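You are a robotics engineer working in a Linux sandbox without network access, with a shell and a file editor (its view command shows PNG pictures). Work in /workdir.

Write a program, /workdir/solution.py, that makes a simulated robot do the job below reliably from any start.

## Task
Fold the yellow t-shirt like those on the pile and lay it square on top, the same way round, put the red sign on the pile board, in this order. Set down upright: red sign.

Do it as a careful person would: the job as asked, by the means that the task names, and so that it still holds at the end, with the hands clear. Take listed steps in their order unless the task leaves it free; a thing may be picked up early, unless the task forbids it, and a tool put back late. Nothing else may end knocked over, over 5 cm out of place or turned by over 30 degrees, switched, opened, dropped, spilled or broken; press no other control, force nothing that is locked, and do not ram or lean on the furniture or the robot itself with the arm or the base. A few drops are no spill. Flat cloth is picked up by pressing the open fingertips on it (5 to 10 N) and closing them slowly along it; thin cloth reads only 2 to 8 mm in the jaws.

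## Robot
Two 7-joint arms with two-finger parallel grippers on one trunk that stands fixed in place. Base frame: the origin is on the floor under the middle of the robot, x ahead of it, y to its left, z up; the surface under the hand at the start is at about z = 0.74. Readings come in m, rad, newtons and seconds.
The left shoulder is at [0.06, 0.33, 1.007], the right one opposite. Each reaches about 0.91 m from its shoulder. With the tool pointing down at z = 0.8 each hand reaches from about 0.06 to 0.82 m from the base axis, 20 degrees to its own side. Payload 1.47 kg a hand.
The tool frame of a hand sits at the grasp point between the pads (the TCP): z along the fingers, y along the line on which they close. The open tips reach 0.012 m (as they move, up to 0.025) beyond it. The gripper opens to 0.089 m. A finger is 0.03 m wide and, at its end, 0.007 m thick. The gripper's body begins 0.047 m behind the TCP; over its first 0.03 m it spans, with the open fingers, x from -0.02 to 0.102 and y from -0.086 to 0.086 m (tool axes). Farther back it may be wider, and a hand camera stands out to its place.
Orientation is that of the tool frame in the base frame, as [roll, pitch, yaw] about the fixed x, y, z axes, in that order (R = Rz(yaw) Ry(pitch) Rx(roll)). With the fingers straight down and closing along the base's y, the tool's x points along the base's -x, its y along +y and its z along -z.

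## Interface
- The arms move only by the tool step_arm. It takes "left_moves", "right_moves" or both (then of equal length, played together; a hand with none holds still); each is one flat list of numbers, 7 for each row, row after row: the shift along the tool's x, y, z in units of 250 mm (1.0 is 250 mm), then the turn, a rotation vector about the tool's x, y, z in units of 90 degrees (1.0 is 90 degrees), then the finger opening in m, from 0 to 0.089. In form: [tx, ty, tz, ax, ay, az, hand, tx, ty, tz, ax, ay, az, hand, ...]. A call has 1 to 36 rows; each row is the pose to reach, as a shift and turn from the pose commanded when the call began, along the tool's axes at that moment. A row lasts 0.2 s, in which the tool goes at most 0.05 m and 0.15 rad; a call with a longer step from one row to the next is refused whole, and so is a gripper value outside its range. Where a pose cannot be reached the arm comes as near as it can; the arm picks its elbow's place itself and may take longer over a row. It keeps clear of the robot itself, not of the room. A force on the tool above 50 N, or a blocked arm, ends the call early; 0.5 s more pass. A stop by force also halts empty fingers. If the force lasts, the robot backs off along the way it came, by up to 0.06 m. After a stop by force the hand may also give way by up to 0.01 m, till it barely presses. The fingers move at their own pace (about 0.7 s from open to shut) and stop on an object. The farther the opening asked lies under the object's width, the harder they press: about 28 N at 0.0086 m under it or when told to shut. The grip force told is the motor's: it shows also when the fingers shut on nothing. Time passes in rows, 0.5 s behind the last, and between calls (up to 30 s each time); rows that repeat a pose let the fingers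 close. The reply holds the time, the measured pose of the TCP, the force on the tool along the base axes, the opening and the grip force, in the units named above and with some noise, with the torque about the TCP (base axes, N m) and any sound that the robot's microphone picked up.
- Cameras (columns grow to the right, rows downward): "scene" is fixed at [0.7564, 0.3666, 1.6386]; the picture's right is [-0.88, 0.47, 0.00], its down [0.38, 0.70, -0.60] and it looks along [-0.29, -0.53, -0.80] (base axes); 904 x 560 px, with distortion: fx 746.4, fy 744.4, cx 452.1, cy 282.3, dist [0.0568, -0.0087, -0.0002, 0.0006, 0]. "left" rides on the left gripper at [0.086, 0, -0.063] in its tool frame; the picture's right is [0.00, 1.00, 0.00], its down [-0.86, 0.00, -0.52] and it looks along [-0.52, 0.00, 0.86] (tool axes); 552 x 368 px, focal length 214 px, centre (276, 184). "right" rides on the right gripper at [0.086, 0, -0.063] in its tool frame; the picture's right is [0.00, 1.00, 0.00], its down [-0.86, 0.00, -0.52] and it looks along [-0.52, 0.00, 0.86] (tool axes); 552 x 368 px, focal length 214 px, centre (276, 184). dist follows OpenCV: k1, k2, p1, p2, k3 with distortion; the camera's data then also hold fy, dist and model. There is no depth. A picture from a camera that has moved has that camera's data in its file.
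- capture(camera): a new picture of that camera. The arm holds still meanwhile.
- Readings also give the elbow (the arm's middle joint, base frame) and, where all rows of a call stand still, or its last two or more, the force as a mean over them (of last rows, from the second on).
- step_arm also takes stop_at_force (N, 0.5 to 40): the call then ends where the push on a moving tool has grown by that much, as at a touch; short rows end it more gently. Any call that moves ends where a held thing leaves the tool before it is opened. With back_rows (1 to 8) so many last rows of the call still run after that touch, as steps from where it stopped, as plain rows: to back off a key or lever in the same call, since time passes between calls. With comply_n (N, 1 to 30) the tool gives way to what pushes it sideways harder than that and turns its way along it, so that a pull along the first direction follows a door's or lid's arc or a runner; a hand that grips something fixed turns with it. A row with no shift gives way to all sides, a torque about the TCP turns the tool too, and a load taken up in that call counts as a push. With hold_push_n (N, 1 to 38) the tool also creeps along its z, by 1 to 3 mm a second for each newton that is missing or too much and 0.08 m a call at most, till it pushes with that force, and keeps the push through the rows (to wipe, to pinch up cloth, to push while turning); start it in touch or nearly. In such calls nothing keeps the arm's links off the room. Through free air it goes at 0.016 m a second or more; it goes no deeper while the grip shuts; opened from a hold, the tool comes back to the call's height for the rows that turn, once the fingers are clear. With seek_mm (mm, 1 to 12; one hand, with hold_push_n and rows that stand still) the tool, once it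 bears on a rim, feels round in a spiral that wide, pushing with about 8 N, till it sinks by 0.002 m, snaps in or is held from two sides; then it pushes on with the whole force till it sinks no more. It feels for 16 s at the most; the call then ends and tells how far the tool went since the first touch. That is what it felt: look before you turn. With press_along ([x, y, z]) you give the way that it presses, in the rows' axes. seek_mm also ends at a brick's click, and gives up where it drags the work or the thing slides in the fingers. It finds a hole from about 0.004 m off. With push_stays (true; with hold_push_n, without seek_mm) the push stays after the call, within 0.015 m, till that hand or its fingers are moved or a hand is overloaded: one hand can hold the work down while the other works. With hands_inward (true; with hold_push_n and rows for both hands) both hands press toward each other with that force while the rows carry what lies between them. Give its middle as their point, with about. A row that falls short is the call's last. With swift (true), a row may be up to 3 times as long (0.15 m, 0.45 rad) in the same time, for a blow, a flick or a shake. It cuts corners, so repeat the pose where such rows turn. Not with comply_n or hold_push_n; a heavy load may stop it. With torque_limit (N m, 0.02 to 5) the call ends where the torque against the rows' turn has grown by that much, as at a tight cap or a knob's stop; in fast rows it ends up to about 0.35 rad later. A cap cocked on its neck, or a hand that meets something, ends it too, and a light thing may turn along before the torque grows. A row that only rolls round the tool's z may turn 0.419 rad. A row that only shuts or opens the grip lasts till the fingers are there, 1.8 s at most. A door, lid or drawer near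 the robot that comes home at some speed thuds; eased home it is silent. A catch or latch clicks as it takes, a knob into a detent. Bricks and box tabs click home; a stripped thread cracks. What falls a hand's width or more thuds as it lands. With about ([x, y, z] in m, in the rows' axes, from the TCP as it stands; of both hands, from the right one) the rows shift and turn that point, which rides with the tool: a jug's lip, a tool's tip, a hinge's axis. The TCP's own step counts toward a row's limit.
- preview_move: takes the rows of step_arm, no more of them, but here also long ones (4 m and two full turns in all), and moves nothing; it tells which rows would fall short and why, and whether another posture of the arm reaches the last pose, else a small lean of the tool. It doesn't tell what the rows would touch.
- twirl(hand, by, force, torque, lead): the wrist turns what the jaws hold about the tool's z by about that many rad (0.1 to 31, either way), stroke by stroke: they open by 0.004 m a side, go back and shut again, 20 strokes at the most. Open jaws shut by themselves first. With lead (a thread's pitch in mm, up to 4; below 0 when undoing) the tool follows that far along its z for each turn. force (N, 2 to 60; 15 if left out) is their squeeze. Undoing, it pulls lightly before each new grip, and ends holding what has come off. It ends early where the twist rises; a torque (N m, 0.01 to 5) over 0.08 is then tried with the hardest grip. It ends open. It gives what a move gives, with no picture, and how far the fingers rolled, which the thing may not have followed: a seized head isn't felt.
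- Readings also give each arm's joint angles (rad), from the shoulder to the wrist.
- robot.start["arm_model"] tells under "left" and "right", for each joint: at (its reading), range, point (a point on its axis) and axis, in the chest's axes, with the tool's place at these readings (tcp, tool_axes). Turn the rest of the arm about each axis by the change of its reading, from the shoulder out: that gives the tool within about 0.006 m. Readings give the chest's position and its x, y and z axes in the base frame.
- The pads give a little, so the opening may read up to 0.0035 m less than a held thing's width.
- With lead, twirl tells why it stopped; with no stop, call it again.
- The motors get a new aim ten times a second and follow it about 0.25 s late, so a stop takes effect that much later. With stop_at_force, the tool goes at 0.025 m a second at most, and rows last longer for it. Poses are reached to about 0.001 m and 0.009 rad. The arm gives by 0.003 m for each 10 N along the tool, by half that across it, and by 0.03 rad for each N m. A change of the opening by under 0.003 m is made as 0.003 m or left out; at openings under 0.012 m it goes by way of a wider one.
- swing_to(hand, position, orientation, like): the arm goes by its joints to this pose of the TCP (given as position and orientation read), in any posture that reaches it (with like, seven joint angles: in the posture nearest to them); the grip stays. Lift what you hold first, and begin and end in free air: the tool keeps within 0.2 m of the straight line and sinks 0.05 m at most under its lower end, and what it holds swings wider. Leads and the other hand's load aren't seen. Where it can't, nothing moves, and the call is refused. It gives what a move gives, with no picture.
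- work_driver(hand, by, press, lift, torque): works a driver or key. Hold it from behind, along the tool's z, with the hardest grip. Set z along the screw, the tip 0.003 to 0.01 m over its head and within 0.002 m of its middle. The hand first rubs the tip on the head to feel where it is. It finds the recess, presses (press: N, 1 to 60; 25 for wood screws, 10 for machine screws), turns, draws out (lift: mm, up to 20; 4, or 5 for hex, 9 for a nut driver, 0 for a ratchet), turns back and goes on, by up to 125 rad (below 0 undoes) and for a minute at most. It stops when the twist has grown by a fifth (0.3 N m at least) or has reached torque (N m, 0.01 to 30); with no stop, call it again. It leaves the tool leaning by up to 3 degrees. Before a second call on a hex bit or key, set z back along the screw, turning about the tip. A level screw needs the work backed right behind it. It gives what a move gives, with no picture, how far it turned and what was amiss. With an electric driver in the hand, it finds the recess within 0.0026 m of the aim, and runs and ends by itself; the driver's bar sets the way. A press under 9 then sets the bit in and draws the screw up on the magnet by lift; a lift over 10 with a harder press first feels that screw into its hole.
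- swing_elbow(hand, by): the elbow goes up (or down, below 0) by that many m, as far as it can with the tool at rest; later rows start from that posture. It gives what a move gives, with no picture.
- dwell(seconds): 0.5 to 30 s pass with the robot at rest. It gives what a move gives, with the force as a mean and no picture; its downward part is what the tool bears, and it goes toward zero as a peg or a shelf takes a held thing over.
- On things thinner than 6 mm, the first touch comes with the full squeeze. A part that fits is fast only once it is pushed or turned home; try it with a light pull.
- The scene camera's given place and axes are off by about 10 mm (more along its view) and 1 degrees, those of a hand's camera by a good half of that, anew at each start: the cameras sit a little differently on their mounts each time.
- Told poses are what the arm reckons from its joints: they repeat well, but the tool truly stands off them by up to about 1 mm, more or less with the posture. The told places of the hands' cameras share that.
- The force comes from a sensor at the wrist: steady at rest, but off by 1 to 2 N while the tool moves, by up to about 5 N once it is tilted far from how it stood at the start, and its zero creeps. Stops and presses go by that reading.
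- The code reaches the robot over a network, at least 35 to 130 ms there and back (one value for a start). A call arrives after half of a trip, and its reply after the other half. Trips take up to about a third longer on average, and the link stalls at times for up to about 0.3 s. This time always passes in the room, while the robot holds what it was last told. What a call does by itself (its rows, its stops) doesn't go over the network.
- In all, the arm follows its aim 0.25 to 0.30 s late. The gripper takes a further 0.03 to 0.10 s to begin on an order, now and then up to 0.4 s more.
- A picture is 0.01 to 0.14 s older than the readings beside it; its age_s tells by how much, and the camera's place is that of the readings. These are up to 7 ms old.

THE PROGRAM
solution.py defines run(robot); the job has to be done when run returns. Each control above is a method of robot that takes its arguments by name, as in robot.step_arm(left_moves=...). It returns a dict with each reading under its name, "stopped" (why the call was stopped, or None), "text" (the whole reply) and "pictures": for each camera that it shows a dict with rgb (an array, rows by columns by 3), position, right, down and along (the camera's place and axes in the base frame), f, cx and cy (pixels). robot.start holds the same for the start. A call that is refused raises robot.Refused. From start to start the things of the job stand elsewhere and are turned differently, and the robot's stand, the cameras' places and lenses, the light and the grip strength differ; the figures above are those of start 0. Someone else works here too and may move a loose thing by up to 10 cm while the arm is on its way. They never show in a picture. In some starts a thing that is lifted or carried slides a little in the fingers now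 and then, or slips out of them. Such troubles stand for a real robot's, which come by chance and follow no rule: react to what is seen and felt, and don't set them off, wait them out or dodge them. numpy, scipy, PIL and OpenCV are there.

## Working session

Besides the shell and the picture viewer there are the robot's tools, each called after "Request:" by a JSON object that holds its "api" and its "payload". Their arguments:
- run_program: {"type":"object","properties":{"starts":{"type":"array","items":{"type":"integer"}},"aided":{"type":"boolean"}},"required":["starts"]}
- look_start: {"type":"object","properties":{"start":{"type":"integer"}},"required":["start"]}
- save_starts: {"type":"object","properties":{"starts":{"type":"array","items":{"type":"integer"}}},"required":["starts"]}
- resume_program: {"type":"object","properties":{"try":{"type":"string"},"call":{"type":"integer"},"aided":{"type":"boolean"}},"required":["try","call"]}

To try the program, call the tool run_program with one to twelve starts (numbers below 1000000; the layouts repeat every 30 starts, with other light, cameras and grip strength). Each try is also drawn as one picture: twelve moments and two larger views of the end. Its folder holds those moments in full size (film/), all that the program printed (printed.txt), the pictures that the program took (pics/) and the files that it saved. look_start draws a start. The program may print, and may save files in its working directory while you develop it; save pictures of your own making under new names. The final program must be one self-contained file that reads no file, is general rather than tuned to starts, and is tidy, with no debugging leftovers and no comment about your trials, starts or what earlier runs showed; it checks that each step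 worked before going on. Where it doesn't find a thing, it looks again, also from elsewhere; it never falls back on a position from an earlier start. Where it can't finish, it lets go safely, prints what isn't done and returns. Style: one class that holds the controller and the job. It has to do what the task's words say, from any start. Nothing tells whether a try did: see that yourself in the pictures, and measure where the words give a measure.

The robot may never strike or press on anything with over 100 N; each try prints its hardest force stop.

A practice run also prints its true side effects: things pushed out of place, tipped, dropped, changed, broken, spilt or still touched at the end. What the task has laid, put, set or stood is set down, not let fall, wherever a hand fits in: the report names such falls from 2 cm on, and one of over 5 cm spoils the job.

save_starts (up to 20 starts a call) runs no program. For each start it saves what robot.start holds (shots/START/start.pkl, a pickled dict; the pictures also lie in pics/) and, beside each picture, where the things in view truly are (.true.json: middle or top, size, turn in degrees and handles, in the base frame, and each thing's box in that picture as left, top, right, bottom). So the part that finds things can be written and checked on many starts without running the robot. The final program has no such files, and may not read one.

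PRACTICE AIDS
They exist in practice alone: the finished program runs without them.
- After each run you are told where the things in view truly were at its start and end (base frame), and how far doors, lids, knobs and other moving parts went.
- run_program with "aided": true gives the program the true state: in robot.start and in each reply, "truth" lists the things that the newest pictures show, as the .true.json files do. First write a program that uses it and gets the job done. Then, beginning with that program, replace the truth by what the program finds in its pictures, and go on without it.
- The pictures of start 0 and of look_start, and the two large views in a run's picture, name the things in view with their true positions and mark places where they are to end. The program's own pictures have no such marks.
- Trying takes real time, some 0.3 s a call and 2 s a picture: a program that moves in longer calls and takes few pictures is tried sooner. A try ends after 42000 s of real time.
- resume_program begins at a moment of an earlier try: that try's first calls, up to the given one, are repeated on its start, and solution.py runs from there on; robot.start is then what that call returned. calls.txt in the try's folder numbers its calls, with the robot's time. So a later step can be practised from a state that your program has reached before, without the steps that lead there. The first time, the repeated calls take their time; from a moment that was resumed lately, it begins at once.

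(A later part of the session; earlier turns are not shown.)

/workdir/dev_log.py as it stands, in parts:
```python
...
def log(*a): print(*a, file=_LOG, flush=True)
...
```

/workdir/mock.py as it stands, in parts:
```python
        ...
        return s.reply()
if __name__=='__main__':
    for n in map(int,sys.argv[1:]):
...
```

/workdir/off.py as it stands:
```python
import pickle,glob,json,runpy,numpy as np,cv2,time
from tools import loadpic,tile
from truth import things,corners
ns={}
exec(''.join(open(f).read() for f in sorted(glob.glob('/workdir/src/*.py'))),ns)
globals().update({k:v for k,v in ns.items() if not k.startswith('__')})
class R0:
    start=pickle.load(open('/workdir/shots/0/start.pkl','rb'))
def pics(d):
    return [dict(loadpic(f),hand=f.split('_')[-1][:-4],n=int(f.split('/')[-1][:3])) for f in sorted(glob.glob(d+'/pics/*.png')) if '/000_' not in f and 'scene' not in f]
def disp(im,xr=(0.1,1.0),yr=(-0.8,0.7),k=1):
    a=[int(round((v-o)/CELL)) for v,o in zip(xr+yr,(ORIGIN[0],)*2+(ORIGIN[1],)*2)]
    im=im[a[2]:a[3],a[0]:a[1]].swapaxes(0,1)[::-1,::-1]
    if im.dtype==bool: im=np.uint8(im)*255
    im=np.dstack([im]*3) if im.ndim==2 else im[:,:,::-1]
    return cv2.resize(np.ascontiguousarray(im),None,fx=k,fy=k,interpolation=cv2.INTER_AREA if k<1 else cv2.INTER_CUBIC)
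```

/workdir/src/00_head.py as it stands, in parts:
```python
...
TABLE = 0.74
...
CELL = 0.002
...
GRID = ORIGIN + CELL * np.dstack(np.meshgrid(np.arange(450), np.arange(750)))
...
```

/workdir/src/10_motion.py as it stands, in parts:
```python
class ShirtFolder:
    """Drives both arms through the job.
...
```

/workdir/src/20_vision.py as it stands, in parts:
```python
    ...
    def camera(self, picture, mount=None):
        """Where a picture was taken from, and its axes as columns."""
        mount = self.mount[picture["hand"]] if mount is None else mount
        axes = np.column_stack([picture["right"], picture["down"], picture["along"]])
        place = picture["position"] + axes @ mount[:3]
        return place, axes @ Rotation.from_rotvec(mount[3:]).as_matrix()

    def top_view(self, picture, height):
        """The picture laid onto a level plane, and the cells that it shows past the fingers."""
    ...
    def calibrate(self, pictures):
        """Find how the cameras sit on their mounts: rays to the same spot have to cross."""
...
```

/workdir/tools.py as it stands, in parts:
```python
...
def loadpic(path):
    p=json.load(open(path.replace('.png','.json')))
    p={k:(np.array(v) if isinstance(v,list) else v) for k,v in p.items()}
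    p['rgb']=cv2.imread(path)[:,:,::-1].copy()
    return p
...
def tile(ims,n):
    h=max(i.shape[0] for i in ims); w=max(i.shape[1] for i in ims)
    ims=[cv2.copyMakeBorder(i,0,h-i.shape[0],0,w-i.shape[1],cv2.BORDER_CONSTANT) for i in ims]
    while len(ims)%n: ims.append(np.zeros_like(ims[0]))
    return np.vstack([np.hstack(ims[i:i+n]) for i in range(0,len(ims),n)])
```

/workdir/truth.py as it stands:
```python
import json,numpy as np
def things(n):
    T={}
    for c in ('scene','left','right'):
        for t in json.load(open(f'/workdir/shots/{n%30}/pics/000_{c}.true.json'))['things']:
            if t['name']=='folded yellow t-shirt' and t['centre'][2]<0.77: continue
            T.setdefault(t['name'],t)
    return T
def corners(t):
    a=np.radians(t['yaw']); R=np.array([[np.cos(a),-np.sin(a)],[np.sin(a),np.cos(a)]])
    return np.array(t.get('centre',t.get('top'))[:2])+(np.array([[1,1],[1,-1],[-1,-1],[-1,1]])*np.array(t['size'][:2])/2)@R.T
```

Request:
{"api": "run_program", "payload": {"starts": [0,3,6,8,12,18,19,21,24,29,5,11], "aided": true}}

```text
start 0: the program ran to its end; ended at 279 s after 152 calls; force stops 0; side effects: none; picture: runs/008_start0/film.png
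truly, at the start (base frame, m): yellow t-shirt middle [0.561, 0.078, 0.774], its own corners (two of the hem, then the upper outer ends) [[0.62, 0.084, 0.742], [0.579, 0.079, 0.741], [0.524, 0.176, 0.741], [0.607, 0.002, 0.741]], the middle of its top edge [0.468, 0.085, 0.741], 20% lying open; red sign middle [0.397, -0.24, 0.758], turned -90.0 degrees; pile board top [0.637, -0.315, 0.749], turned -98.0 degrees; shirt basket middle [0.585, 0.359, 0.765], turned -71.0 degrees; pile board middle [0.637, -0.315, 0.744], turned -98.0 degrees; folded yellow t-shirt middle [0.684, -0.316, 0.78], turned -97.0 degrees; folded yellow t-shirt middle [0.677, -0.322, 0.759], turned -99.0 degrees
truly, at the end (base frame, m): yellow t-shirt middle [0.551, 0.024, 0.752], its own corners (two of the hem, then the upper outer ends) [[0.756, 0.109, 0.758], [0.753, 0.027, 0.752], [0.44, -0.011, 0.754], [0.466, 0.051, 0.748]], the middle of its top edge [0.37, 0.01, 0.742], 46% lying open; red sign middle [0.41, -0.482, 0.758], turned -90.0 degrees; pile board top [0.637, -0.315, 0.749], turned -98.0 degrees; folded yellow t-shirt middle [0.684, -0.316, 0.78], turned -97.0 degrees; shirt basket middle [0.585, 0.359, 0.765], turned -71.0 degrees; pile board middle [0.637, -0.315, 0.744], turned -98.0 degrees; folded yellow t-shirt middle [0.677, -0.322, 0.759], turned -99.0 degrees

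start 3: the program ran to its end; ended at 344 s after 179 calls; force stops 0; side effects: yellow tee is still touched; picture: runs/008_start3/film.png
truly, at the start (base frame, m): yellow t-shirt middle [0.561, 0.128, 0.774], its own corners (two of the hem, then the upper outer ends) [[0.62, 0.134, 0.742], [0.579, 0.129, 0.741], [0.524, 0.226, 0.741], [0.607, 0.052, 0.741]], the middle of its top edge [0.468, 0.135, 0.741], 20% lying open; red sign middle [0.397, -0.172, 0.758], turned -89.0 degrees; pile board top [0.646, -0.256, 0.749], turned -90.0 degrees; pile board middle [0.646, -0.256, 0.744], turned -90.0 degrees; folded yellow t-shirt middle [0.692, -0.25, 0.78], turned -88.0 degrees; folded yellow t-shirt middle [0.687, -0.256, 0.759], turned -91.0 degrees
truly, at the end (base frame, m): yellow t-shirt middle [0.542, 0.1, 0.752], its own corners (two of the hem, then the upper outer ends) [[0.719, 0.192, 0.741], [0.692, 0.103, 0.75], [0.482, 0.046, 0.758], [0.515, 0.114, 0.76]], the middle of its top edge [0.381, 0.066, 0.745], 48% lying open; red sign middle [0.406, -0.258, 0.758], turned -90.0 degrees; pile board top [0.646, -0.256, 0.749], turned -90.0 degrees; shirt basket middle [0.589, 0.491, 0.765], turned -58.0 degrees; folded yellow t-shirt middle [0.692, -0.25, 0.78], turned -88.0 degrees; bobbin winder cord middle [1.047, -0.006, 0.897]; folded yellow t-shirt middle [0.687, -0.256, 0.759], turned -91.0 degrees; pile board middle [0.646, -0.256, 0.744], turned -90.0 degrees; snap tube middle [1.07, 0.12, 0.922], turned 106.0 degrees; label printer cord middle [1.016, -0.197, 0.899]

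start 6: the program ran to its end; ended at 196 s after 91 calls; force stops 0; side effects: none; picture: runs/008_start6/film.png
truly, at the start (base frame, m): yellow t-shirt middle [0.511, 0.078, 0.774], its own corners (two of the hem, then the upper outer ends) [[0.57, 0.084, 0.742], [0.529, 0.079, 0.741], [0.474, 0.176, 0.741], [0.557, 0.002, 0.741]], the middle of its top edge [0.418, 0.085, 0.741], 20% lying open; red sign middle [0.346, -0.245, 0.758], turned -94.0 degrees; pile board top [0.611, -0.306, 0.749], turned -104.0 degrees; folded yellow t-shirt middle [0.657, -0.313, 0.78], turned -103.0 degrees; pile board middle [0.611, -0.306, 0.744], turned -104.0 degrees; shirt basket middle [0.537, 0.432, 0.765], turned -101.0 degrees
truly, at the end (base frame, m): yellow t-shirt middle [0.418, 0.095, 0.746], its own corners (two of the hem, then the upper outer ends) [[0.599, 0.278, 0.742], [0.631, -0.041, 0.749], [0.34, -0.159, 0.76], [0.325, 0.316, 0.763]], the middle of its top edge [0.426, 0.08, 0.749], 73% lying open; red sign middle [0.358, -0.432, 0.758], turned -90.0 degrees; pile board top [0.611, -0.306, 0.749], turned -104.0 degrees; shirt basket middle [0.537, 0.432, 0.765], turned -101.0 degrees; folded yellow t-shirt middle [0.657, -0.313, 0.78], turned -103.0 degrees; pile board middle [0.611, -0.306, 0.744], turned -104.0 degrees; folded yellow t-shirt middle [0.65, -0.317, 0.759], turned -105.0 degrees

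start 8: the program ran to its end; ended at 218 s after 116 calls; force stops 0; side effects: yellow tee is still touched; picture: runs/008_start8/film.png
truly, at the start (base frame, m): yellow t-shirt middle [0.611, 0.128, 0.774], its own corners (two of the hem, then the upper outer ends) [[0.67, 0.134, 0.742], [0.629, 0.129, 0.741], [0.574, 0.226, 0.741], [0.657, 0.052, 0.741]], the middle of its top edge [0.518, 0.135, 0.741], 20% lying open; red sign middle [0.447, -0.19, 0.758], turned -90.0 degrees; pile board top [0.709, -0.239, 0.749], turned -92.0 degrees; shirt basket middle [0.655, 0.425, 0.765], turned -105.0 degrees; pile board middle [0.709, -0.239, 0.744], turned -92.0 degrees; folded yellow t-shirt middle [0.756, -0.236, 0.78], turned -91.0 degrees; folded yellow t-shirt middle [0.75, -0.241, 0.759], turned -94.0 degrees
truly, at the end (base frame, m): yellow t-shirt middle [0.521, 0.076, 0.747], its own corners (two of the hem, then the upper outer ends) [[0.556, 0.002, 0.746], [0.44, -0.148, 0.742], [0.737, -0.008, 0.75], [0.451, 0.261, 0.77]], the middle of its top edge [0.638, 0.219, 0.744], 64% lying open; red sign middle [0.46, -0.542, 0.758], turned -90.0 degrees; pile board top [0.709, -0.239, 0.749], turned -92.0 degrees; shirt basket middle [0.655, 0.425, 0.765], turned -105.0 degrees; pile board middle [0.709, -0.239, 0.744], turned -92.0 degrees; folded yellow t-shirt middle [0.756, -0.236, 0.78], turned -91.0 degrees; folded yellow t-shirt middle [0.75, -0.241, 0.759], turned -94.0 degrees

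start 12: the program ran to its end; ended at 204 s after 112 calls; force stops 0; side effects: yellow tee is still touched; picture: runs/008_start12/film.png
truly, at the start (base frame, m): yellow t-shirt middle [0.611, 0.128, 0.774], its own corners (two of the hem, then the upper outer ends) [[0.67, 0.134, 0.742], [0.629, 0.129, 0.741], [0.574, 0.226, 0.741], [0.657, 0.052, 0.741]], the middle of its top edge [0.518, 0.135, 0.741], 20% lying open; red sign middle [0.447, -0.19, 0.758], turned -90.0 degrees; pile board top [0.691, -0.243, 0.749], turned -107.0 degrees; pile board middle [0.691, -0.243, 0.744], turned -107.0 degrees; folded yellow t-shirt middle [0.736, -0.252, 0.78], turned -106.0 degrees
truly, at the end (base frame, m): yellow t-shirt middle [0.594, 0.107, 0.748], its own corners (two of the hem, then the upper outer ends) [[0.797, 0.188, 0.751], [0.78, 0.086, 0.76], [0.5, 0.126, 0.751], [0.514, 0.052, 0.752]], the middle of its top edge [0.41, 0.091, 0.742], 50% lying open; red sign middle [0.461, -0.404, 0.758], turned -90.0 degrees; shirt basket middle [0.72, 0.427, 0.765], turned -109.0 degrees; bobbin winder cord middle [1.097, -0.006, 0.897]; folded yellow t-shirt middle [0.736, -0.252, 0.78], turned -106.0 degrees; snap tube middle [1.12, 0.12, 0.922], turned 106.0 degrees; pile board middle [0.691, -0.243, 0.744], turned -107.0 degrees; folded yellow t-shirt middle [0.729, -0.256, 0.759], turned -108.0 degrees; label printer cord middle [1.066, -0.197, 0.899]

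start 18: the program ran to its end; ended at 189 s after 94 calls; force stops 0; side effects: yellow tee is still touched; picture: runs/008_start18/film.png
truly, at the start (base frame, m): yellow t-shirt middle [0.511, 0.078, 0.774], its own corners (two of the hem, then the upper outer ends) [[0.57, 0.084, 0.742], [0.529, 0.079, 0.741], [0.474, 0.176, 0.741], [0.557, 0.002, 0.741]], the middle of its top edge [0.418, 0.085, 0.741], 20% lying open; red sign middle [0.347, -0.24, 0.758], turned -90.0 degrees; pile board top [0.582, -0.327, 0.749], turned -71.0 degrees; folded yellow t-shirt middle [0.624, -0.308, 0.78], turned -70.0 degrees; pile board middle [0.582, -0.327, 0.744], turned -71.0 degrees; folded yellow t-shirt middle [0.62, -0.315, 0.759], turned -72.0 degrees; shirt basket middle [0.549, 0.364, 0.765], turned -71.0 degrees
truly, at the end (base frame, m): yellow t-shirt middle [0.53, 0.022, 0.856], its own corners (two of the hem, then the upper outer ends) [[0.514, -0.038, 0.777], [0.46, -0.046, 0.758], [0.641, -0.065, 0.905], [0.486, 0.179, 0.923]], the middle of its top edge [0.607, 0.043, 0.958], 28% lying open; red sign middle [0.357, -0.475, 0.758], turned -90.0 degrees; pile board top [0.582, -0.327, 0.749], turned -71.0 degrees; shirt basket middle [0.549, 0.364, 0.765], turned -71.0 degrees; folded yellow t-shirt middle [0.624, -0.308, 0.78], turned -70.0 degrees; folded yellow t-shirt middle [0.62, -0.315, 0.759], turned -72.0 degrees; pile board middle [0.582, -0.327, 0.744], turned -71.0 degrees; bobbin winder cord middle [0.997, -0.056, 0.897]; label printer cord middle [0.966, -0.247, 0.899]

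start 19: the program ran to its end; ended at 279 s after 144 calls; force stops 0; side effects: none; picture: runs/008_start19/film.png
truly, at the start (base frame, m): yellow t-shirt middle [0.511, 0.078, 0.774], its own corners (two of the hem, then the upper outer ends) [[0.57, 0.084, 0.742], [0.529, 0.079, 0.741], [0.474, 0.176, 0.741], [0.557, 0.002, 0.741]], the middle of its top edge [0.418, 0.085, 0.741], 20% lying open; red sign middle [0.348, -0.238, 0.758], turned -84.0 degrees; pile board top [0.604, -0.308, 0.749], turned -68.0 degrees; folded yellow t-shirt middle [0.645, -0.287, 0.78], turned -67.0 degrees; pile board middle [0.604, -0.308, 0.744], turned -68.0 degrees; folded yellow t-shirt middle [0.642, -0.294, 0.759], turned -70.0 degrees; shirt basket middle [0.588, 0.379, 0.765], turned -89.0 degrees
truly, at the end (base frame, m): yellow t-shirt middle [0.509, 0.072, 0.75], its own corners (two of the hem, then the upper outer ends) [[0.711, 0.106, 0.767], [0.696, 0.061, 0.77], [0.429, 0.117, 0.757], [0.412, 0.06, 0.753]], the middle of its top edge [0.331, 0.045, 0.742], 47% lying open; red sign middle [0.36, -0.447, 0.758], turned -90.0 degrees; pile board top [0.604, -0.308, 0.749], turned -68.0 degrees; shirt basket middle [0.588, 0.379, 0.765], turned -89.0 degrees; folded yellow t-shirt middle [0.645, -0.287, 0.78], turned -67.0 degrees; folded yellow t-shirt middle [0.642, -0.294, 0.759], turned -70.0 degrees; pile board middle [0.604, -0.308, 0.744], turned -68.0 degrees

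start 21: the program ran to its end; ended at 155 s after 84 calls; force stops 0; side effects: none; picture: runs/008_start21/film.png
truly, at the start (base frame, m): yellow t-shirt middle [0.519, 0.082, 0.774], its own corners (two of the hem, then the upper outer ends) [[0.46, 0.076, 0.742], [0.501, 0.081, 0.741], [0.556, -0.016, 0.741], [0.473, 0.158, 0.741]], the middle of its top edge [0.612, 0.075, 0.741], 21% lying open; red sign middle [0.346, -0.239, 0.758], turned -84.0 degrees; pile board top [0.609, -0.329, 0.749], turned -96.0 degrees; pile board middle [0.609, -0.329, 0.744], turned -96.0 degrees; folded yellow t-shirt middle [0.656, -0.328, 0.78], turned -94.0 degrees; folded yellow t-shirt middle [0.65, -0.334, 0.759], turned -97.0 degrees
truly, at the end (base frame, m): yellow t-shirt middle [0.379, 0.066, 0.755], its own corners (two of the hem, then the upper outer ends) [[0.32, 0.197, 0.742], [0.424, 0.144, 0.769], [0.388, 0.189, 0.764], [0.281, -0.126, 0.735]], the middle of its top edge [0.479, 0.014, 0.744], 36% lying open; red sign middle [0.359, -0.448, 0.758], turned -90.0 degrees; pile board top [0.609, -0.329, 0.749], turned -96.0 degrees; folded yellow t-shirt middle [0.656, -0.328, 0.78], turned -94.0 degrees; shirt basket middle [0.618, 0.444, 0.765], turned -79.0 degrees; pile board middle [0.609, -0.329, 0.744], turned -96.0 degrees; folded yellow t-shirt middle [0.65, -0.334, 0.759], turned -97.0 degrees

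start 24: the program ran to its end; ended at 196 s after 95 calls; force stops 0; side effects: none; picture: runs/008_start24/film.png
truly, at the start (base frame, m): yellow t-shirt middle [0.511, 0.178, 0.774], its own corners (two of the hem, then the upper outer ends) [[0.57, 0.184, 0.742], [0.529, 0.179, 0.741], [0.474, 0.276, 0.741], [0.557, 0.102, 0.741]], the middle of its top edge [0.418, 0.185, 0.741], 20% lying open; red sign middle [0.346, -0.178, 0.758], turned -107.0 degrees; pile board top [0.584, -0.222, 0.749], turned -86.0 degrees; folded yellow t-shirt middle [0.629, -0.214, 0.78], turned -85.0 degrees; pile board middle [0.584, -0.222, 0.744], turned -86.0 degrees; folded yellow t-shirt middle [0.624, -0.221, 0.759], turned -88.0 degrees
truly, at the end (base frame, m): yellow t-shirt middle [0.365, 0.062, 0.751], its own corners (two of the hem, then the upper outer ends) [[0.326, 0.302, 0.742], [0.426, 0.256, 0.742], [0.488, -0.079, 0.752], [0.465, 0.003, 0.753]], the middle of its top edge [0.296, -0.046, 0.787], 49% lying open; red sign middle [0.357, -0.375, 0.758], turned -90.0 degrees; pile board top [0.584, -0.222, 0.749], turned -86.0 degrees; folded yellow t-shirt middle [0.629, -0.214, 0.78], turned -85.0 degrees; folded yellow t-shirt middle [0.624, -0.221, 0.759], turned -88.0 degrees; pile board middle [0.584, -0.222, 0.744], turned -86.0 degrees; shirt basket middle [0.628, 0.478, 0.765], turned -98.0 degrees

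start 29: the program ran to its end; ended at 160 s after 86 calls; force stops 0; side effects: yellow tee is still touched; picture: runs/008_start29/film.png
truly, at the start (base frame, m): yellow t-shirt middle [0.519, 0.082, 0.774], its own corners (two of the hem, then the upper outer ends) [[0.46, 0.076, 0.742], [0.501, 0.081, 0.741], [0.556, -0.016, 0.741], [0.473, 0.158, 0.741]], the middle of its top edge [0.612, 0.075, 0.741], 21% lying open; red sign middle [0.347, -0.21, 0.758], turned -76.0 degrees; pile board top [0.609, -0.308, 0.749], turned -69.0 degrees; folded yellow t-shirt middle [0.65, -0.286, 0.78], turned -67.0 degrees; pile board middle [0.609, -0.308, 0.744], turned -69.0 degrees; folded yellow t-shirt middle [0.647, -0.294, 0.759], turned -70.0 degrees
truly, at the end (base frame, m): yellow t-shirt middle [0.346, 0.18, 0.815], its own corners (two of the hem, then the upper outer ends) [[0.462, 0.235, 0.754], [0.334, 0.203, 0.948], [0.309, 0.196, 0.741], [0.329, 0.168, 0.97]], the middle of its top edge [0.433, 0.165, 0.765], 17% lying open; red sign middle [0.36, -0.442, 0.758], turned -90.0 degrees; pile board top [0.609, -0.308, 0.749], turned -69.0 degrees; folded yellow t-shirt middle [0.65, -0.286, 0.78], turned -67.0 degrees; folded yellow t-shirt middle [0.647, -0.294, 0.759], turned -70.0 degrees; pile board middle [0.609, -0.308, 0.744], turned -69.0 degrees; shirt basket middle [0.56, 0.412, 0.765], turned -124.0 degrees; label printer cord middle [0.966, -0.247, 0.899]

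start 5: the program ran to its end; ended at 272 s after 145 calls; force stops 0; side effects: yellow tee is still touched; picture: runs/008_start5/film.png
truly, at the start (base frame, m): yellow t-shirt middle [0.511, 0.078, 0.774], its own corners (two of the hem, then the upper outer ends) [[0.57, 0.084, 0.742], [0.529, 0.079, 0.741], [0.474, 0.176, 0.741], [0.557, 0.002, 0.741]], the middle of its top edge [0.418, 0.085, 0.741], 20% lying open; red sign middle [0.347, -0.24, 0.758], turned -90.0 degrees; pile board top [0.554, -0.324, 0.749], turned -90.0 degrees; folded yellow t-shirt middle [0.6, -0.319, 0.78], turned -89.0 degrees; pile board middle [0.554, -0.324, 0.744], turned -90.0 degrees; folded yellow t-shirt middle [0.595, -0.325, 0.759], turned -91.0 degrees
truly, at the end (base frame, m): yellow t-shirt middle [0.487, 0.028, 0.75], its own corners (two of the hem, then the upper outer ends) [[0.692, 0.066, 0.753], [0.657, 0.027, 0.752], [0.405, -0.005, 0.774], [0.419, -0.021, 0.747]], the middle of its top edge [0.314, 0.019, 0.742], 48% lying open; red sign middle [0.345, -0.508, 0.758], turned -90.0 degrees; pile board top [0.554, -0.324, 0.749], turned -90.0 degrees; shirt basket middle [0.648, 0.396, 0.765], turned -96.0 degrees; folded yellow t-shirt middle [0.6, -0.319, 0.78], turned -89.0 degrees; folded yellow t-shirt middle [0.595, -0.325, 0.759], turned -91.0 degrees; pile board middle [0.554, -0.324, 0.744], turned -90.0 degrees

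start 11: the program ran to its end; ended at 174 s after 84 calls; force stops 0; side effects: none; picture: runs/008_start11/film.png
truly, at the start (base frame, m): yellow t-shirt middle [0.519, 0.082, 0.774], its own corners (two of the hem, then the upper outer ends) [[0.46, 0.076, 0.742], [0.501, 0.081, 0.741], [0.556, -0.016, 0.741], [0.473, 0.158, 0.741]], the middle of its top edge [0.612, 0.075, 0.741], 21% lying open; red sign middle [0.345, -0.273, 0.758], turned -72.0 degrees; pile board top [0.565, -0.294, 0.749], turned -91.0 degrees; folded yellow t-shirt middle [0.611, -0.29, 0.78], turned -90.0 degrees; pile board middle [0.565, -0.294, 0.744], turned -91.0 degrees; folded yellow t-shirt middle [0.606, -0.296, 0.759], turned -93.0 degrees; shirt basket middle [0.594, 0.453, 0.765], turned -77.0 degrees
truly, at the end (base frame, m): yellow t-shirt middle [0.378, 0.054, 0.751], its own corners (two of the hem, then the upper outer ends) [[0.317, 0.238, 0.779], [0.495, 0.107, 0.757], [0.339, -0.113, 0.772], [0.536, 0.092, 0.752]], the middle of its top edge [0.39, -0.077, 0.779], 42% lying open; red sign middle [0.345, -0.468, 0.758], turned -90.0 degrees; pile board top [0.565, -0.294, 0.749], turned -91.0 degrees; folded yellow t-shirt middle [0.611, -0.29, 0.78], turned -90.0 degrees; folded yellow t-shirt middle [0.606, -0.296, 0.759], turned -93.0 degrees; pile board middle [0.565, -0.294, 0.744], turned -91.0 degrees; shirt basket middle [0.594, 0.453, 0.765], turned -77.0 degrees
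```

```bash
cd /workdir; for n in 0 3 6 8 12 18 19 21 24 29 5 11; do echo "== $n"; grep -E "^(TROUBLE|DIAG|FLAT|PINCH|Runtime|SURVEY|[A-Za-z]*Error|.*Refused)|TEXT" runs/008_start$n/log.txt | grep -v "TEXT.*\(picture\|age\)" | sed -e 's/array//g' -e 's/np.float64//g' -e 's/  */ /g' | cut -c1-130 | awk '{ if ($1=="PINCH") printf "P:%s ", $NF; else print }'; done
```

```text
== 0
SURVEY 0.33999999999999997 0.018000000000000016 (([ 0.68175381, -0.31401068]), ([ 0.99258636, -0.12154143]), ([0.21804485, 0.18328
 TEXT stopped in row 1 (right hand): the force on the tool changed by as much as was asked; the commanded pose now lies on the row
P:True P:True  TEXT stopped in row 3 (right hand): the force on the tool changed by as much as was asked; the commanded pose now lies on the row
DIAG (([0.63602903, 0.15496315, 3.76603116]), (0.19191176470588237))
TROUBLE the shirt didn't open
P:True P:True P:True  TEXT stopped in row 5 (right hand): the force on the tool changed by as much as was asked; the commanded pose now lies on the row
DIAG (([0.55394213, 0.16523087, 3.90987595]), (0.03615279672578444))
P:True FLAT (([0.3420544 , 0.0013042 , 0.12635498]), (0.1752443466657049))
P:True P:True P:True P:True RuntimeError: the hands would meet
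== 3
SURVEY 0.336 0.238 (([ 0.68910587, -0.25197646]), ([0.99977374, 0.02127151]), ([0.21612127, 0.18149087]))
 TEXT stopped in row 1 (right hand): the force on the tool changed by as much as was asked; the commanded pose now lies on the row
P:True P:True  TEXT stopped in row 3 (left hand): the force on the tool changed by as much as was asked; the commanded pose now lies on the row'
DIAG (([0.62506627, 0.19132049, 3.73325384]), (0.18997057694767816))
TROUBLE the shirt didn't open
P:True P:True P:True  TEXT stopped in row 4 (left hand): the force on the tool changed by as much as was asked; the commanded pose now lies on the row'
DIAG (([0.56257158, 0.20825754, 3.89261878]), (0.03136481763598889))
P:True FLAT (([0.32980281, 0.05689487, 0.23185795]), (0.1759809750297265))
P:True P:True P:True P:True P:True P:True P:True P:True TROUBLE a side of the shirt doesn't stay folded
P:True RuntimeError: the hands would meet
== 6
SURVEY 0.28800000000000003 0.06999999999999995 (([ 0.6557647 , -0.30894119]), ([ 0.97014248, -0.24253569]), ([0.21537161, 0.184327
 TEXT stopped in row 1 (right hand): the force on the tool changed by as much as was asked; the commanded pose now lies on the row
P:True P:True  TEXT stopped in row 4 (left hand): the force on the tool changed by as much as was asked; the commanded pose now lies on the row'
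DIAG (([0.57539864, 0.20175276, 3.77497224]), (0.20070004375273454))
TROUBLE the shirt didn't open
P:True P:True P:True  TEXT stopped in row 3 (right hand): the force on the tool changed by as much as was asked; the commanded pose now lies on the row
DIAG (([0.58329608, 0.22107438, 3.72839571]), (0.18176638176638177))
TROUBLE the shirt didn't open
== 8
SURVEY 0.39 -0.040000000000000036 (([ 0.75584894, -0.23355696]), ([ 0.99980005, -0.01999634]), ([0.21435709, 0.18244353]))
 TEXT stopped in row 11 (right hand): the held thing left the tool; the commanded pose is now the measured one
 TEXT stopped in row 8 (right hand): the held thing left the tool; the commanded pose is now the measured one
 TEXT stopped in row 1 (right hand): the force on the tool changed by as much as was asked; the commanded pose now lies on the row
P:True P:True  TEXT stopped in row 2 (left hand): the force on the tool changed by as much as was asked; the commanded pose now lies on the row'
DIAG (([0.64662316, 0.21221359, 3.79235923]), (0.1744601638123604))
TROUBLE the shirt didn't open
P:True P:True P:True  TEXT stopped in row 4 (right hand): the force on the tool changed by as much as was asked; the commanded pose now lies on the row
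DIAG (([0.63594156, 0.23474604, 3.91274524]), (0.0536231884057971))
P:True TROUBLE the hands would meet
== 12
SURVEY 0.39 0.09799999999999998 (([ 0.73613518, -0.24681085]), ([ 0.95577908, -0.29408561]), ([0.21659422, 0.18527406]))
 TEXT stopped in row 1 (right hand): the force on the tool changed by as much as was asked; the commanded pose now lies on the row
P:True P:True  TEXT stopped in row 3 (left hand): the force on the tool changed by as much as was asked; the commanded pose now lies on the row'
DIAG (([0.61634102, 0.21560132, 3.77418585]), (0.0319967598217902))
P:True FLAT (([0.38054639, 0.08537274, 0.09195189]), (0.10405730871364169))
P:True P:True P:True P:True RuntimeError: the hands would meet
== 18
SURVEY 0.28800000000000003 0.026000000000000023 (([ 0.62187254, -0.30760372]), ([0.93547196, 0.35340093]), ([0.21931623, 0.1841840
 TEXT stopped in row 1 (right hand): the force on the tool changed by as much as was asked; the commanded pose now lies on the row
P:True P:True  TEXT stopped in row 2 (left hand): the force on the tool changed by as much as was asked; the commanded pose now lies on the row'
DIAG (([ 0.61140751, -0.04348373, -3.63168252]), (0.17889623227701518))
TROUBLE the shirt didn't open
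P:True P:True P:True  TEXT stopped in row 2 (right hand): the force on the tool changed by as much as was asked; the commanded pose now lies on the row
DIAG (([0.51148079, 0.15491133, 3.9561251 ]), (0.05545957152729786))
P:True  TEXT left hand out of reach, approached as far as the arm can: row 12 (row 12: joint 7 at its end (1 is at the shoulder); short b
TROUBLE the load slipped or the arm was stopped
== 19
SURVEY 0.29000000000000004 0.05399999999999994 (([ 0.64340478, -0.28669578]), ([0.92124941, 0.38897239]), ([0.21905264, 0.18384047
 TEXT stopped in row 1 (right hand): the force on the tool changed by as much as was asked; the commanded pose now lies on the row
P:True P:True  TEXT stopped in row 4 (left hand): the force on the tool changed by as much as was asked; the commanded pose now lies on the row'
DIAG (([0.57727507, 0.18577823, 3.7334999 ]), (0.18652981055566117))
TROUBLE the shirt didn't open
P:True P:True P:True  TEXT stopped in row 4 (right hand): the force on the tool changed by as much as was asked; the commanded pose now lies on the row
DIAG (([0.50634649, 0.17669371, 3.82751204]), (0.03865952305914487))
P:True FLAT (([0.29629319, 0.05739025, 0.03596644]), (0.12265878497767212))
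P:True P:True P:True P:True RuntimeError: the hands would meet
== 21
SURVEY 0.28800000000000003 0.05399999999999994 (([ 0.65461475, -0.32623768]), ([ 0.9958932 , -0.09053585]), ([0.2167426 , 0.184692
 TEXT stopped in row 1 (right hand): the force on the tool changed by as much as was asked; the commanded pose now lies on the row
P:True TROUBLE the second corner couldn't be pinched
P:True P:True  TEXT stopped in row 2 (right hand): the force on the tool changed by as much as was asked; the commanded pose now lies on the row
DIAG (([0.42502388, 0.2305641 , 3.76287611]), (0.25031172069825436))
TROUBLE the shirt didn't open
== 24
SURVEY 0.28800000000000003 0.126 (([ 0.62586111, -0.21211818]), ([0.99639805, 0.08479937]), ([0.21806276, 0.18363406]))
 TEXT stopped in row 1 (right hand): the force on the tool changed by as much as was asked; the commanded pose now lies on the row
P:True P:True  TEXT stopped in row 6 (right hand): the force on the tool changed by as much as was asked; the commanded pose now lies on the row
DIAG (([0.54093198, 0.2756813 , 3.8434619 ]), (0.06845733301640124))
P:True TROUBLE the hands would meet
P:True P:True  TEXT stopped in row 3 (right hand): the force on the tool changed by as much as was asked; the commanded pose now lies on the row
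DIAG (([0.44173498, 0.25695095, 3.62738349]), (0.42863882991271524))
TROUBLE the shirt didn't open
== 29
SURVEY 0.29000000000000004 0.05799999999999994 (([ 0.6490345 , -0.28758615]), ([0.92847671, 0.37139063]), ([0.21837769, 0.18420976
 TEXT stopped in row 12 (right hand): the held thing left the tool; the commanded pose is now the measured one
 TEXT stopped in row 1 (right hand): the force on the tool changed by as much as was asked; the commanded pose now lies on the row
P:True TROUBLE the second corner couldn't be pinched
P:True TROUBLE the second corner couldn't be pinched
== 5
SURVEY 0.28800000000000003 0.02400000000000002 (([ 0.59899998, -0.31900001]), ([ 1.000000e+00, -6.123234e-17]), ([0.21799999, 0.18
 TEXT stopped in row 1 (right hand): the force on the tool changed by as much as was asked; the commanded pose now lies on the row
P:True P:True  TEXT stopped in row 5 (left hand): the force on the tool changed by as much as was asked; the commanded pose now lies on the row'
DIAG (([0.51355429, 0.15225436, 3.80305241]), (0.04850934815563416))
TROUBLE the shirt's edge isn't where it should be
P:True P:True P:True  TEXT stopped in row 5 (left hand): the force on the tool changed by as much as was asked; the commanded pose now lies on the row'
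DIAG (([0.54380487, 0.18984683, 3.91691351]), (0.03540825720558034))
P:True FLAT (([0.27673343, 0.013436 , 0.07335364]), (0.08239828427563484))
P:True P:True P:True P:True RuntimeError: the hands would meet
== 11
SURVEY 0.28800000000000003 0.06999999999999995 (([ 0.60800004, -0.28999999]), ([ 1.000000e+00, -6.123234e-17]), ([0.21600002, 0.17
 TEXT stopped in row 1 (right hand): the force on the tool changed by as much as was asked; the commanded pose now lies on the row
P:True TROUBLE the second corner couldn't be pinched
P:True P:True  TEXT stopped in row 5 (left hand): the force on the tool changed by as much as was asked; the commanded pose now lies on the row'
DIAG (([0.39004883, 0.23808904, 4.0833509 ]), (0.31210606389915235))
TROUBLE the shirt didn't open
```

```bash
cd /workdir && cat > view.py <<'E'
"""view.py looks RUN N.. | scene RUN N.. : contact sheets of a run"""
from off import *
import sys,re,ast
def events(d):
    files=[f for f in sorted(glob.glob(d+'/pics/*.png')) if '/000_' not in f]; ev=[]; k=0
    for l in open(d+'/log.txt'):
        m=re.match(r'#(\d+) pic (\w+) ?(.*)',l)
        if m and k<len(files):
            t=None
            if m[3]:
                try: t=ast.literal_eval(m[3][:m[3].index(')')+1])
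                except Exception: pass
            ev.append(dict(kind='pic',n=int(m[1]),hand=m[2],file=files[k],truth=t)); k+=1
        elif not l.startswith(('#',' ')): ev.append(dict(kind=l.split()[0] if l.split() else '',line=l.strip()))
    return ev
def load(e): return dict(loadpic(e['file']),hand=e['hand'])
def folder(d,ev=None):
    ev=ev or events(d); b=ShirtFolder(R0); P=[load(e) for e in ev if e['kind']=='pic'][:10]
    try: b.mount=pickle.load(open(d+'/mount.pkl','rb'))
    except Exception: b.calibrate(P); pickle.dump(b.mount,open(d+'/mount.pkl','wb'))
    s=[e for e in ev if e['kind']=='SURVEY'][0]['line']; v=[float(x) for x in re.findall(r'-?\d+\.\d*(?:e-?\d+)?',s)]
    b.edge,b.lane=v[:2]; b.pile=(np.array(v[2:4]),np.array(v[4:6]),np.array(v[6:8])); b.blocked=np.zeros(GRID.shape[:2],bool)
    return b
def merged(b,P,h):
    rgb=np.zeros(GRID.shape[:2]+(3,),np.uint8); least=np.full(GRID.shape[:2],np.inf)
    for p in P:
        v,seen=b.top_view(p,h); pl=b.camera(p)[0]; sl=np.linalg.norm(GRID-pl[:2],axis=2)/(pl[2]-h); m=seen&(sl<least); rgb[m]=v[m]; least[m]=sl[m]
    return rgb
def looks(ev):
    out=[]
    for i,e in enumerate(ev):
        if e['kind']=='LOOK':
            P=[x for x in ev[:i] if x['kind']=='pic'][-2:]; out.append((P,e['line']))
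    return out
def sheet(b,P,label,k=0.8,h=TABLE+0.004,hy=0.3):
    lane=b.lane if abs(b.lane-0.07)<0.08 else 0.1
    xr=(b.edge-0.04,b.edge+0.52); yr=(lane-hy,lane+hy)
    im=disp(merged(b,[load(p) for p in P],h),xr,yr,k)
    t=P[-1]['truth']
    if t:
        for j,p in enumerate(t[0]+[t[1]]):
            cv2.putText(im,['h0','h1','c0','c1','n'][j],(int((yr[1]-p[1])/CELL*k)-6,int((xr[1]-p[0])/CELL*k)+4),0,0.4,(255,0,0),1)
    cv2.putText(im,label,(3,12),0,0.45,(255,255,255),1); return im
if __name__=='__main__':
    mode,run=sys.argv[1:3]; ims=[]; cols=6
    for a in sys.argv[3:]:
        if a.startswith('k='): K=float(a[2:]); continue
        if a.startswith('c='): cols=int(a[2:]); continue
        n,_,sel=a.partition(':'); d=f'runs/{run}_start{n}'; ev=events(d); lo,hi=[int(x) for x in sel.split('-')] if sel else (0,9999)
        if mode=='looks':
            b=folder(d,ev)
            ims+=[sheet(b,P,f"{n} #{P[0]['n']}",globals().get('K',0.8)) for P,l in looks(ev) if lo<=P[0]['n']<=hi]
        else:
            for e in ev:
                if e['kind']=='pic' and lo<=e['n']<=hi and (e['hand']=='scene' or mode=='all'):
                    im=cv2.imread(e['file']); im=im[:,130:780] if e['hand']=='scene' else im
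                    im=cv2.resize(im,None,fx=globals().get('K',0.5),fy=globals().get('K',0.5),interpolation=cv2.INTER_AREA)
                    cv2.putText(im,f"{n} #{e['n']}",(3,12),0,0.45,(0,0,255),1); ims.append(im)
    cv2.imwrite('v/a.png',tile(ims,cols))
E
python view.py looks 008 c=7 k=0.72 0 12 5 19
```

```text
(no output)
```

View /workdir/v/a.png

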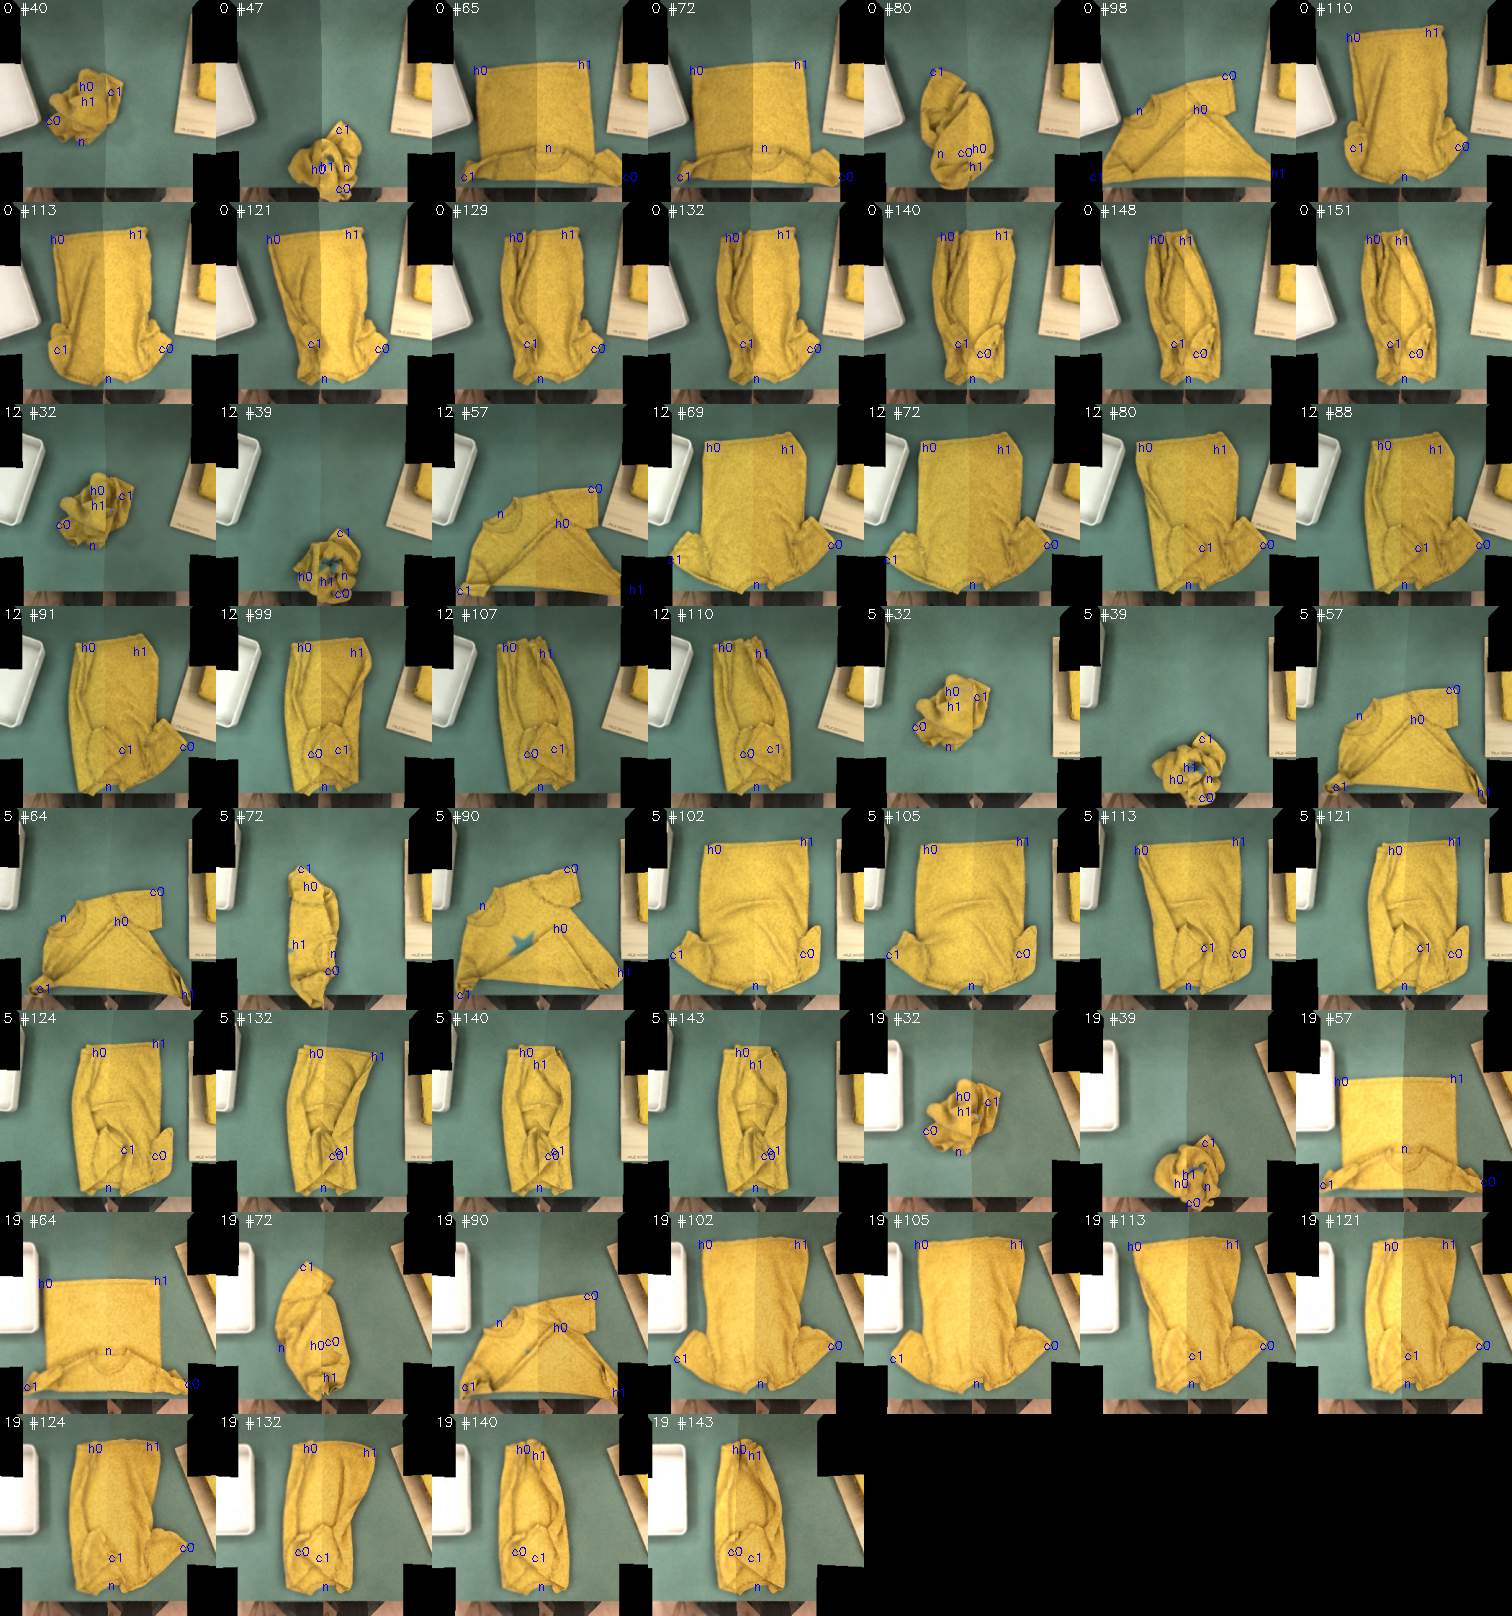

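```bash
cd /workdir && python view.py looks 008 c=7 k=0.72 3:0-118 6 8 18 21 24 29 11
```

```text
(no output)
```

View /workdir/v/a.png

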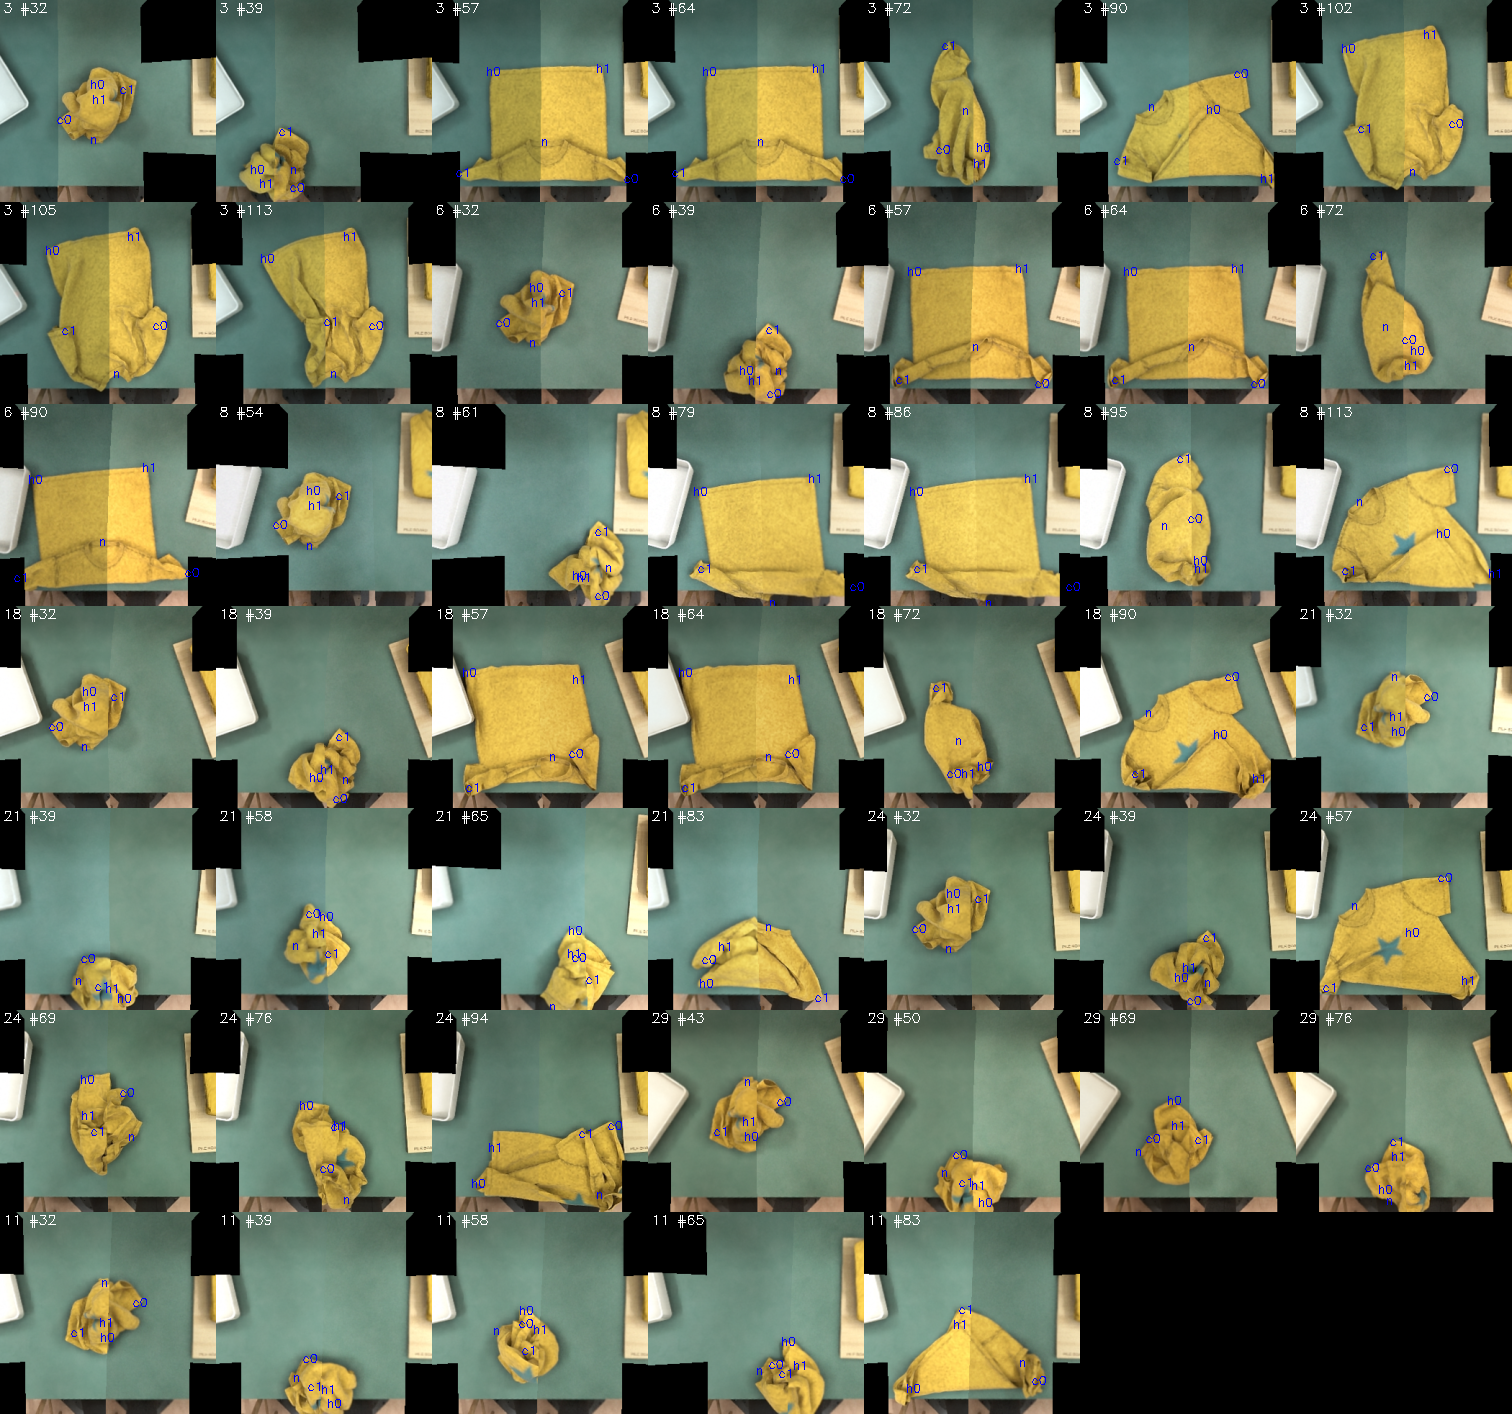

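```bash
cd /workdir && python view.py looks 008 c=4 k=1.3 12:69-70 12:80-90 12:99-108 5:102-103 5:113-122 5:140-141 3:57-58 8:79-80 0:65-66
```

```text
(no output)
```

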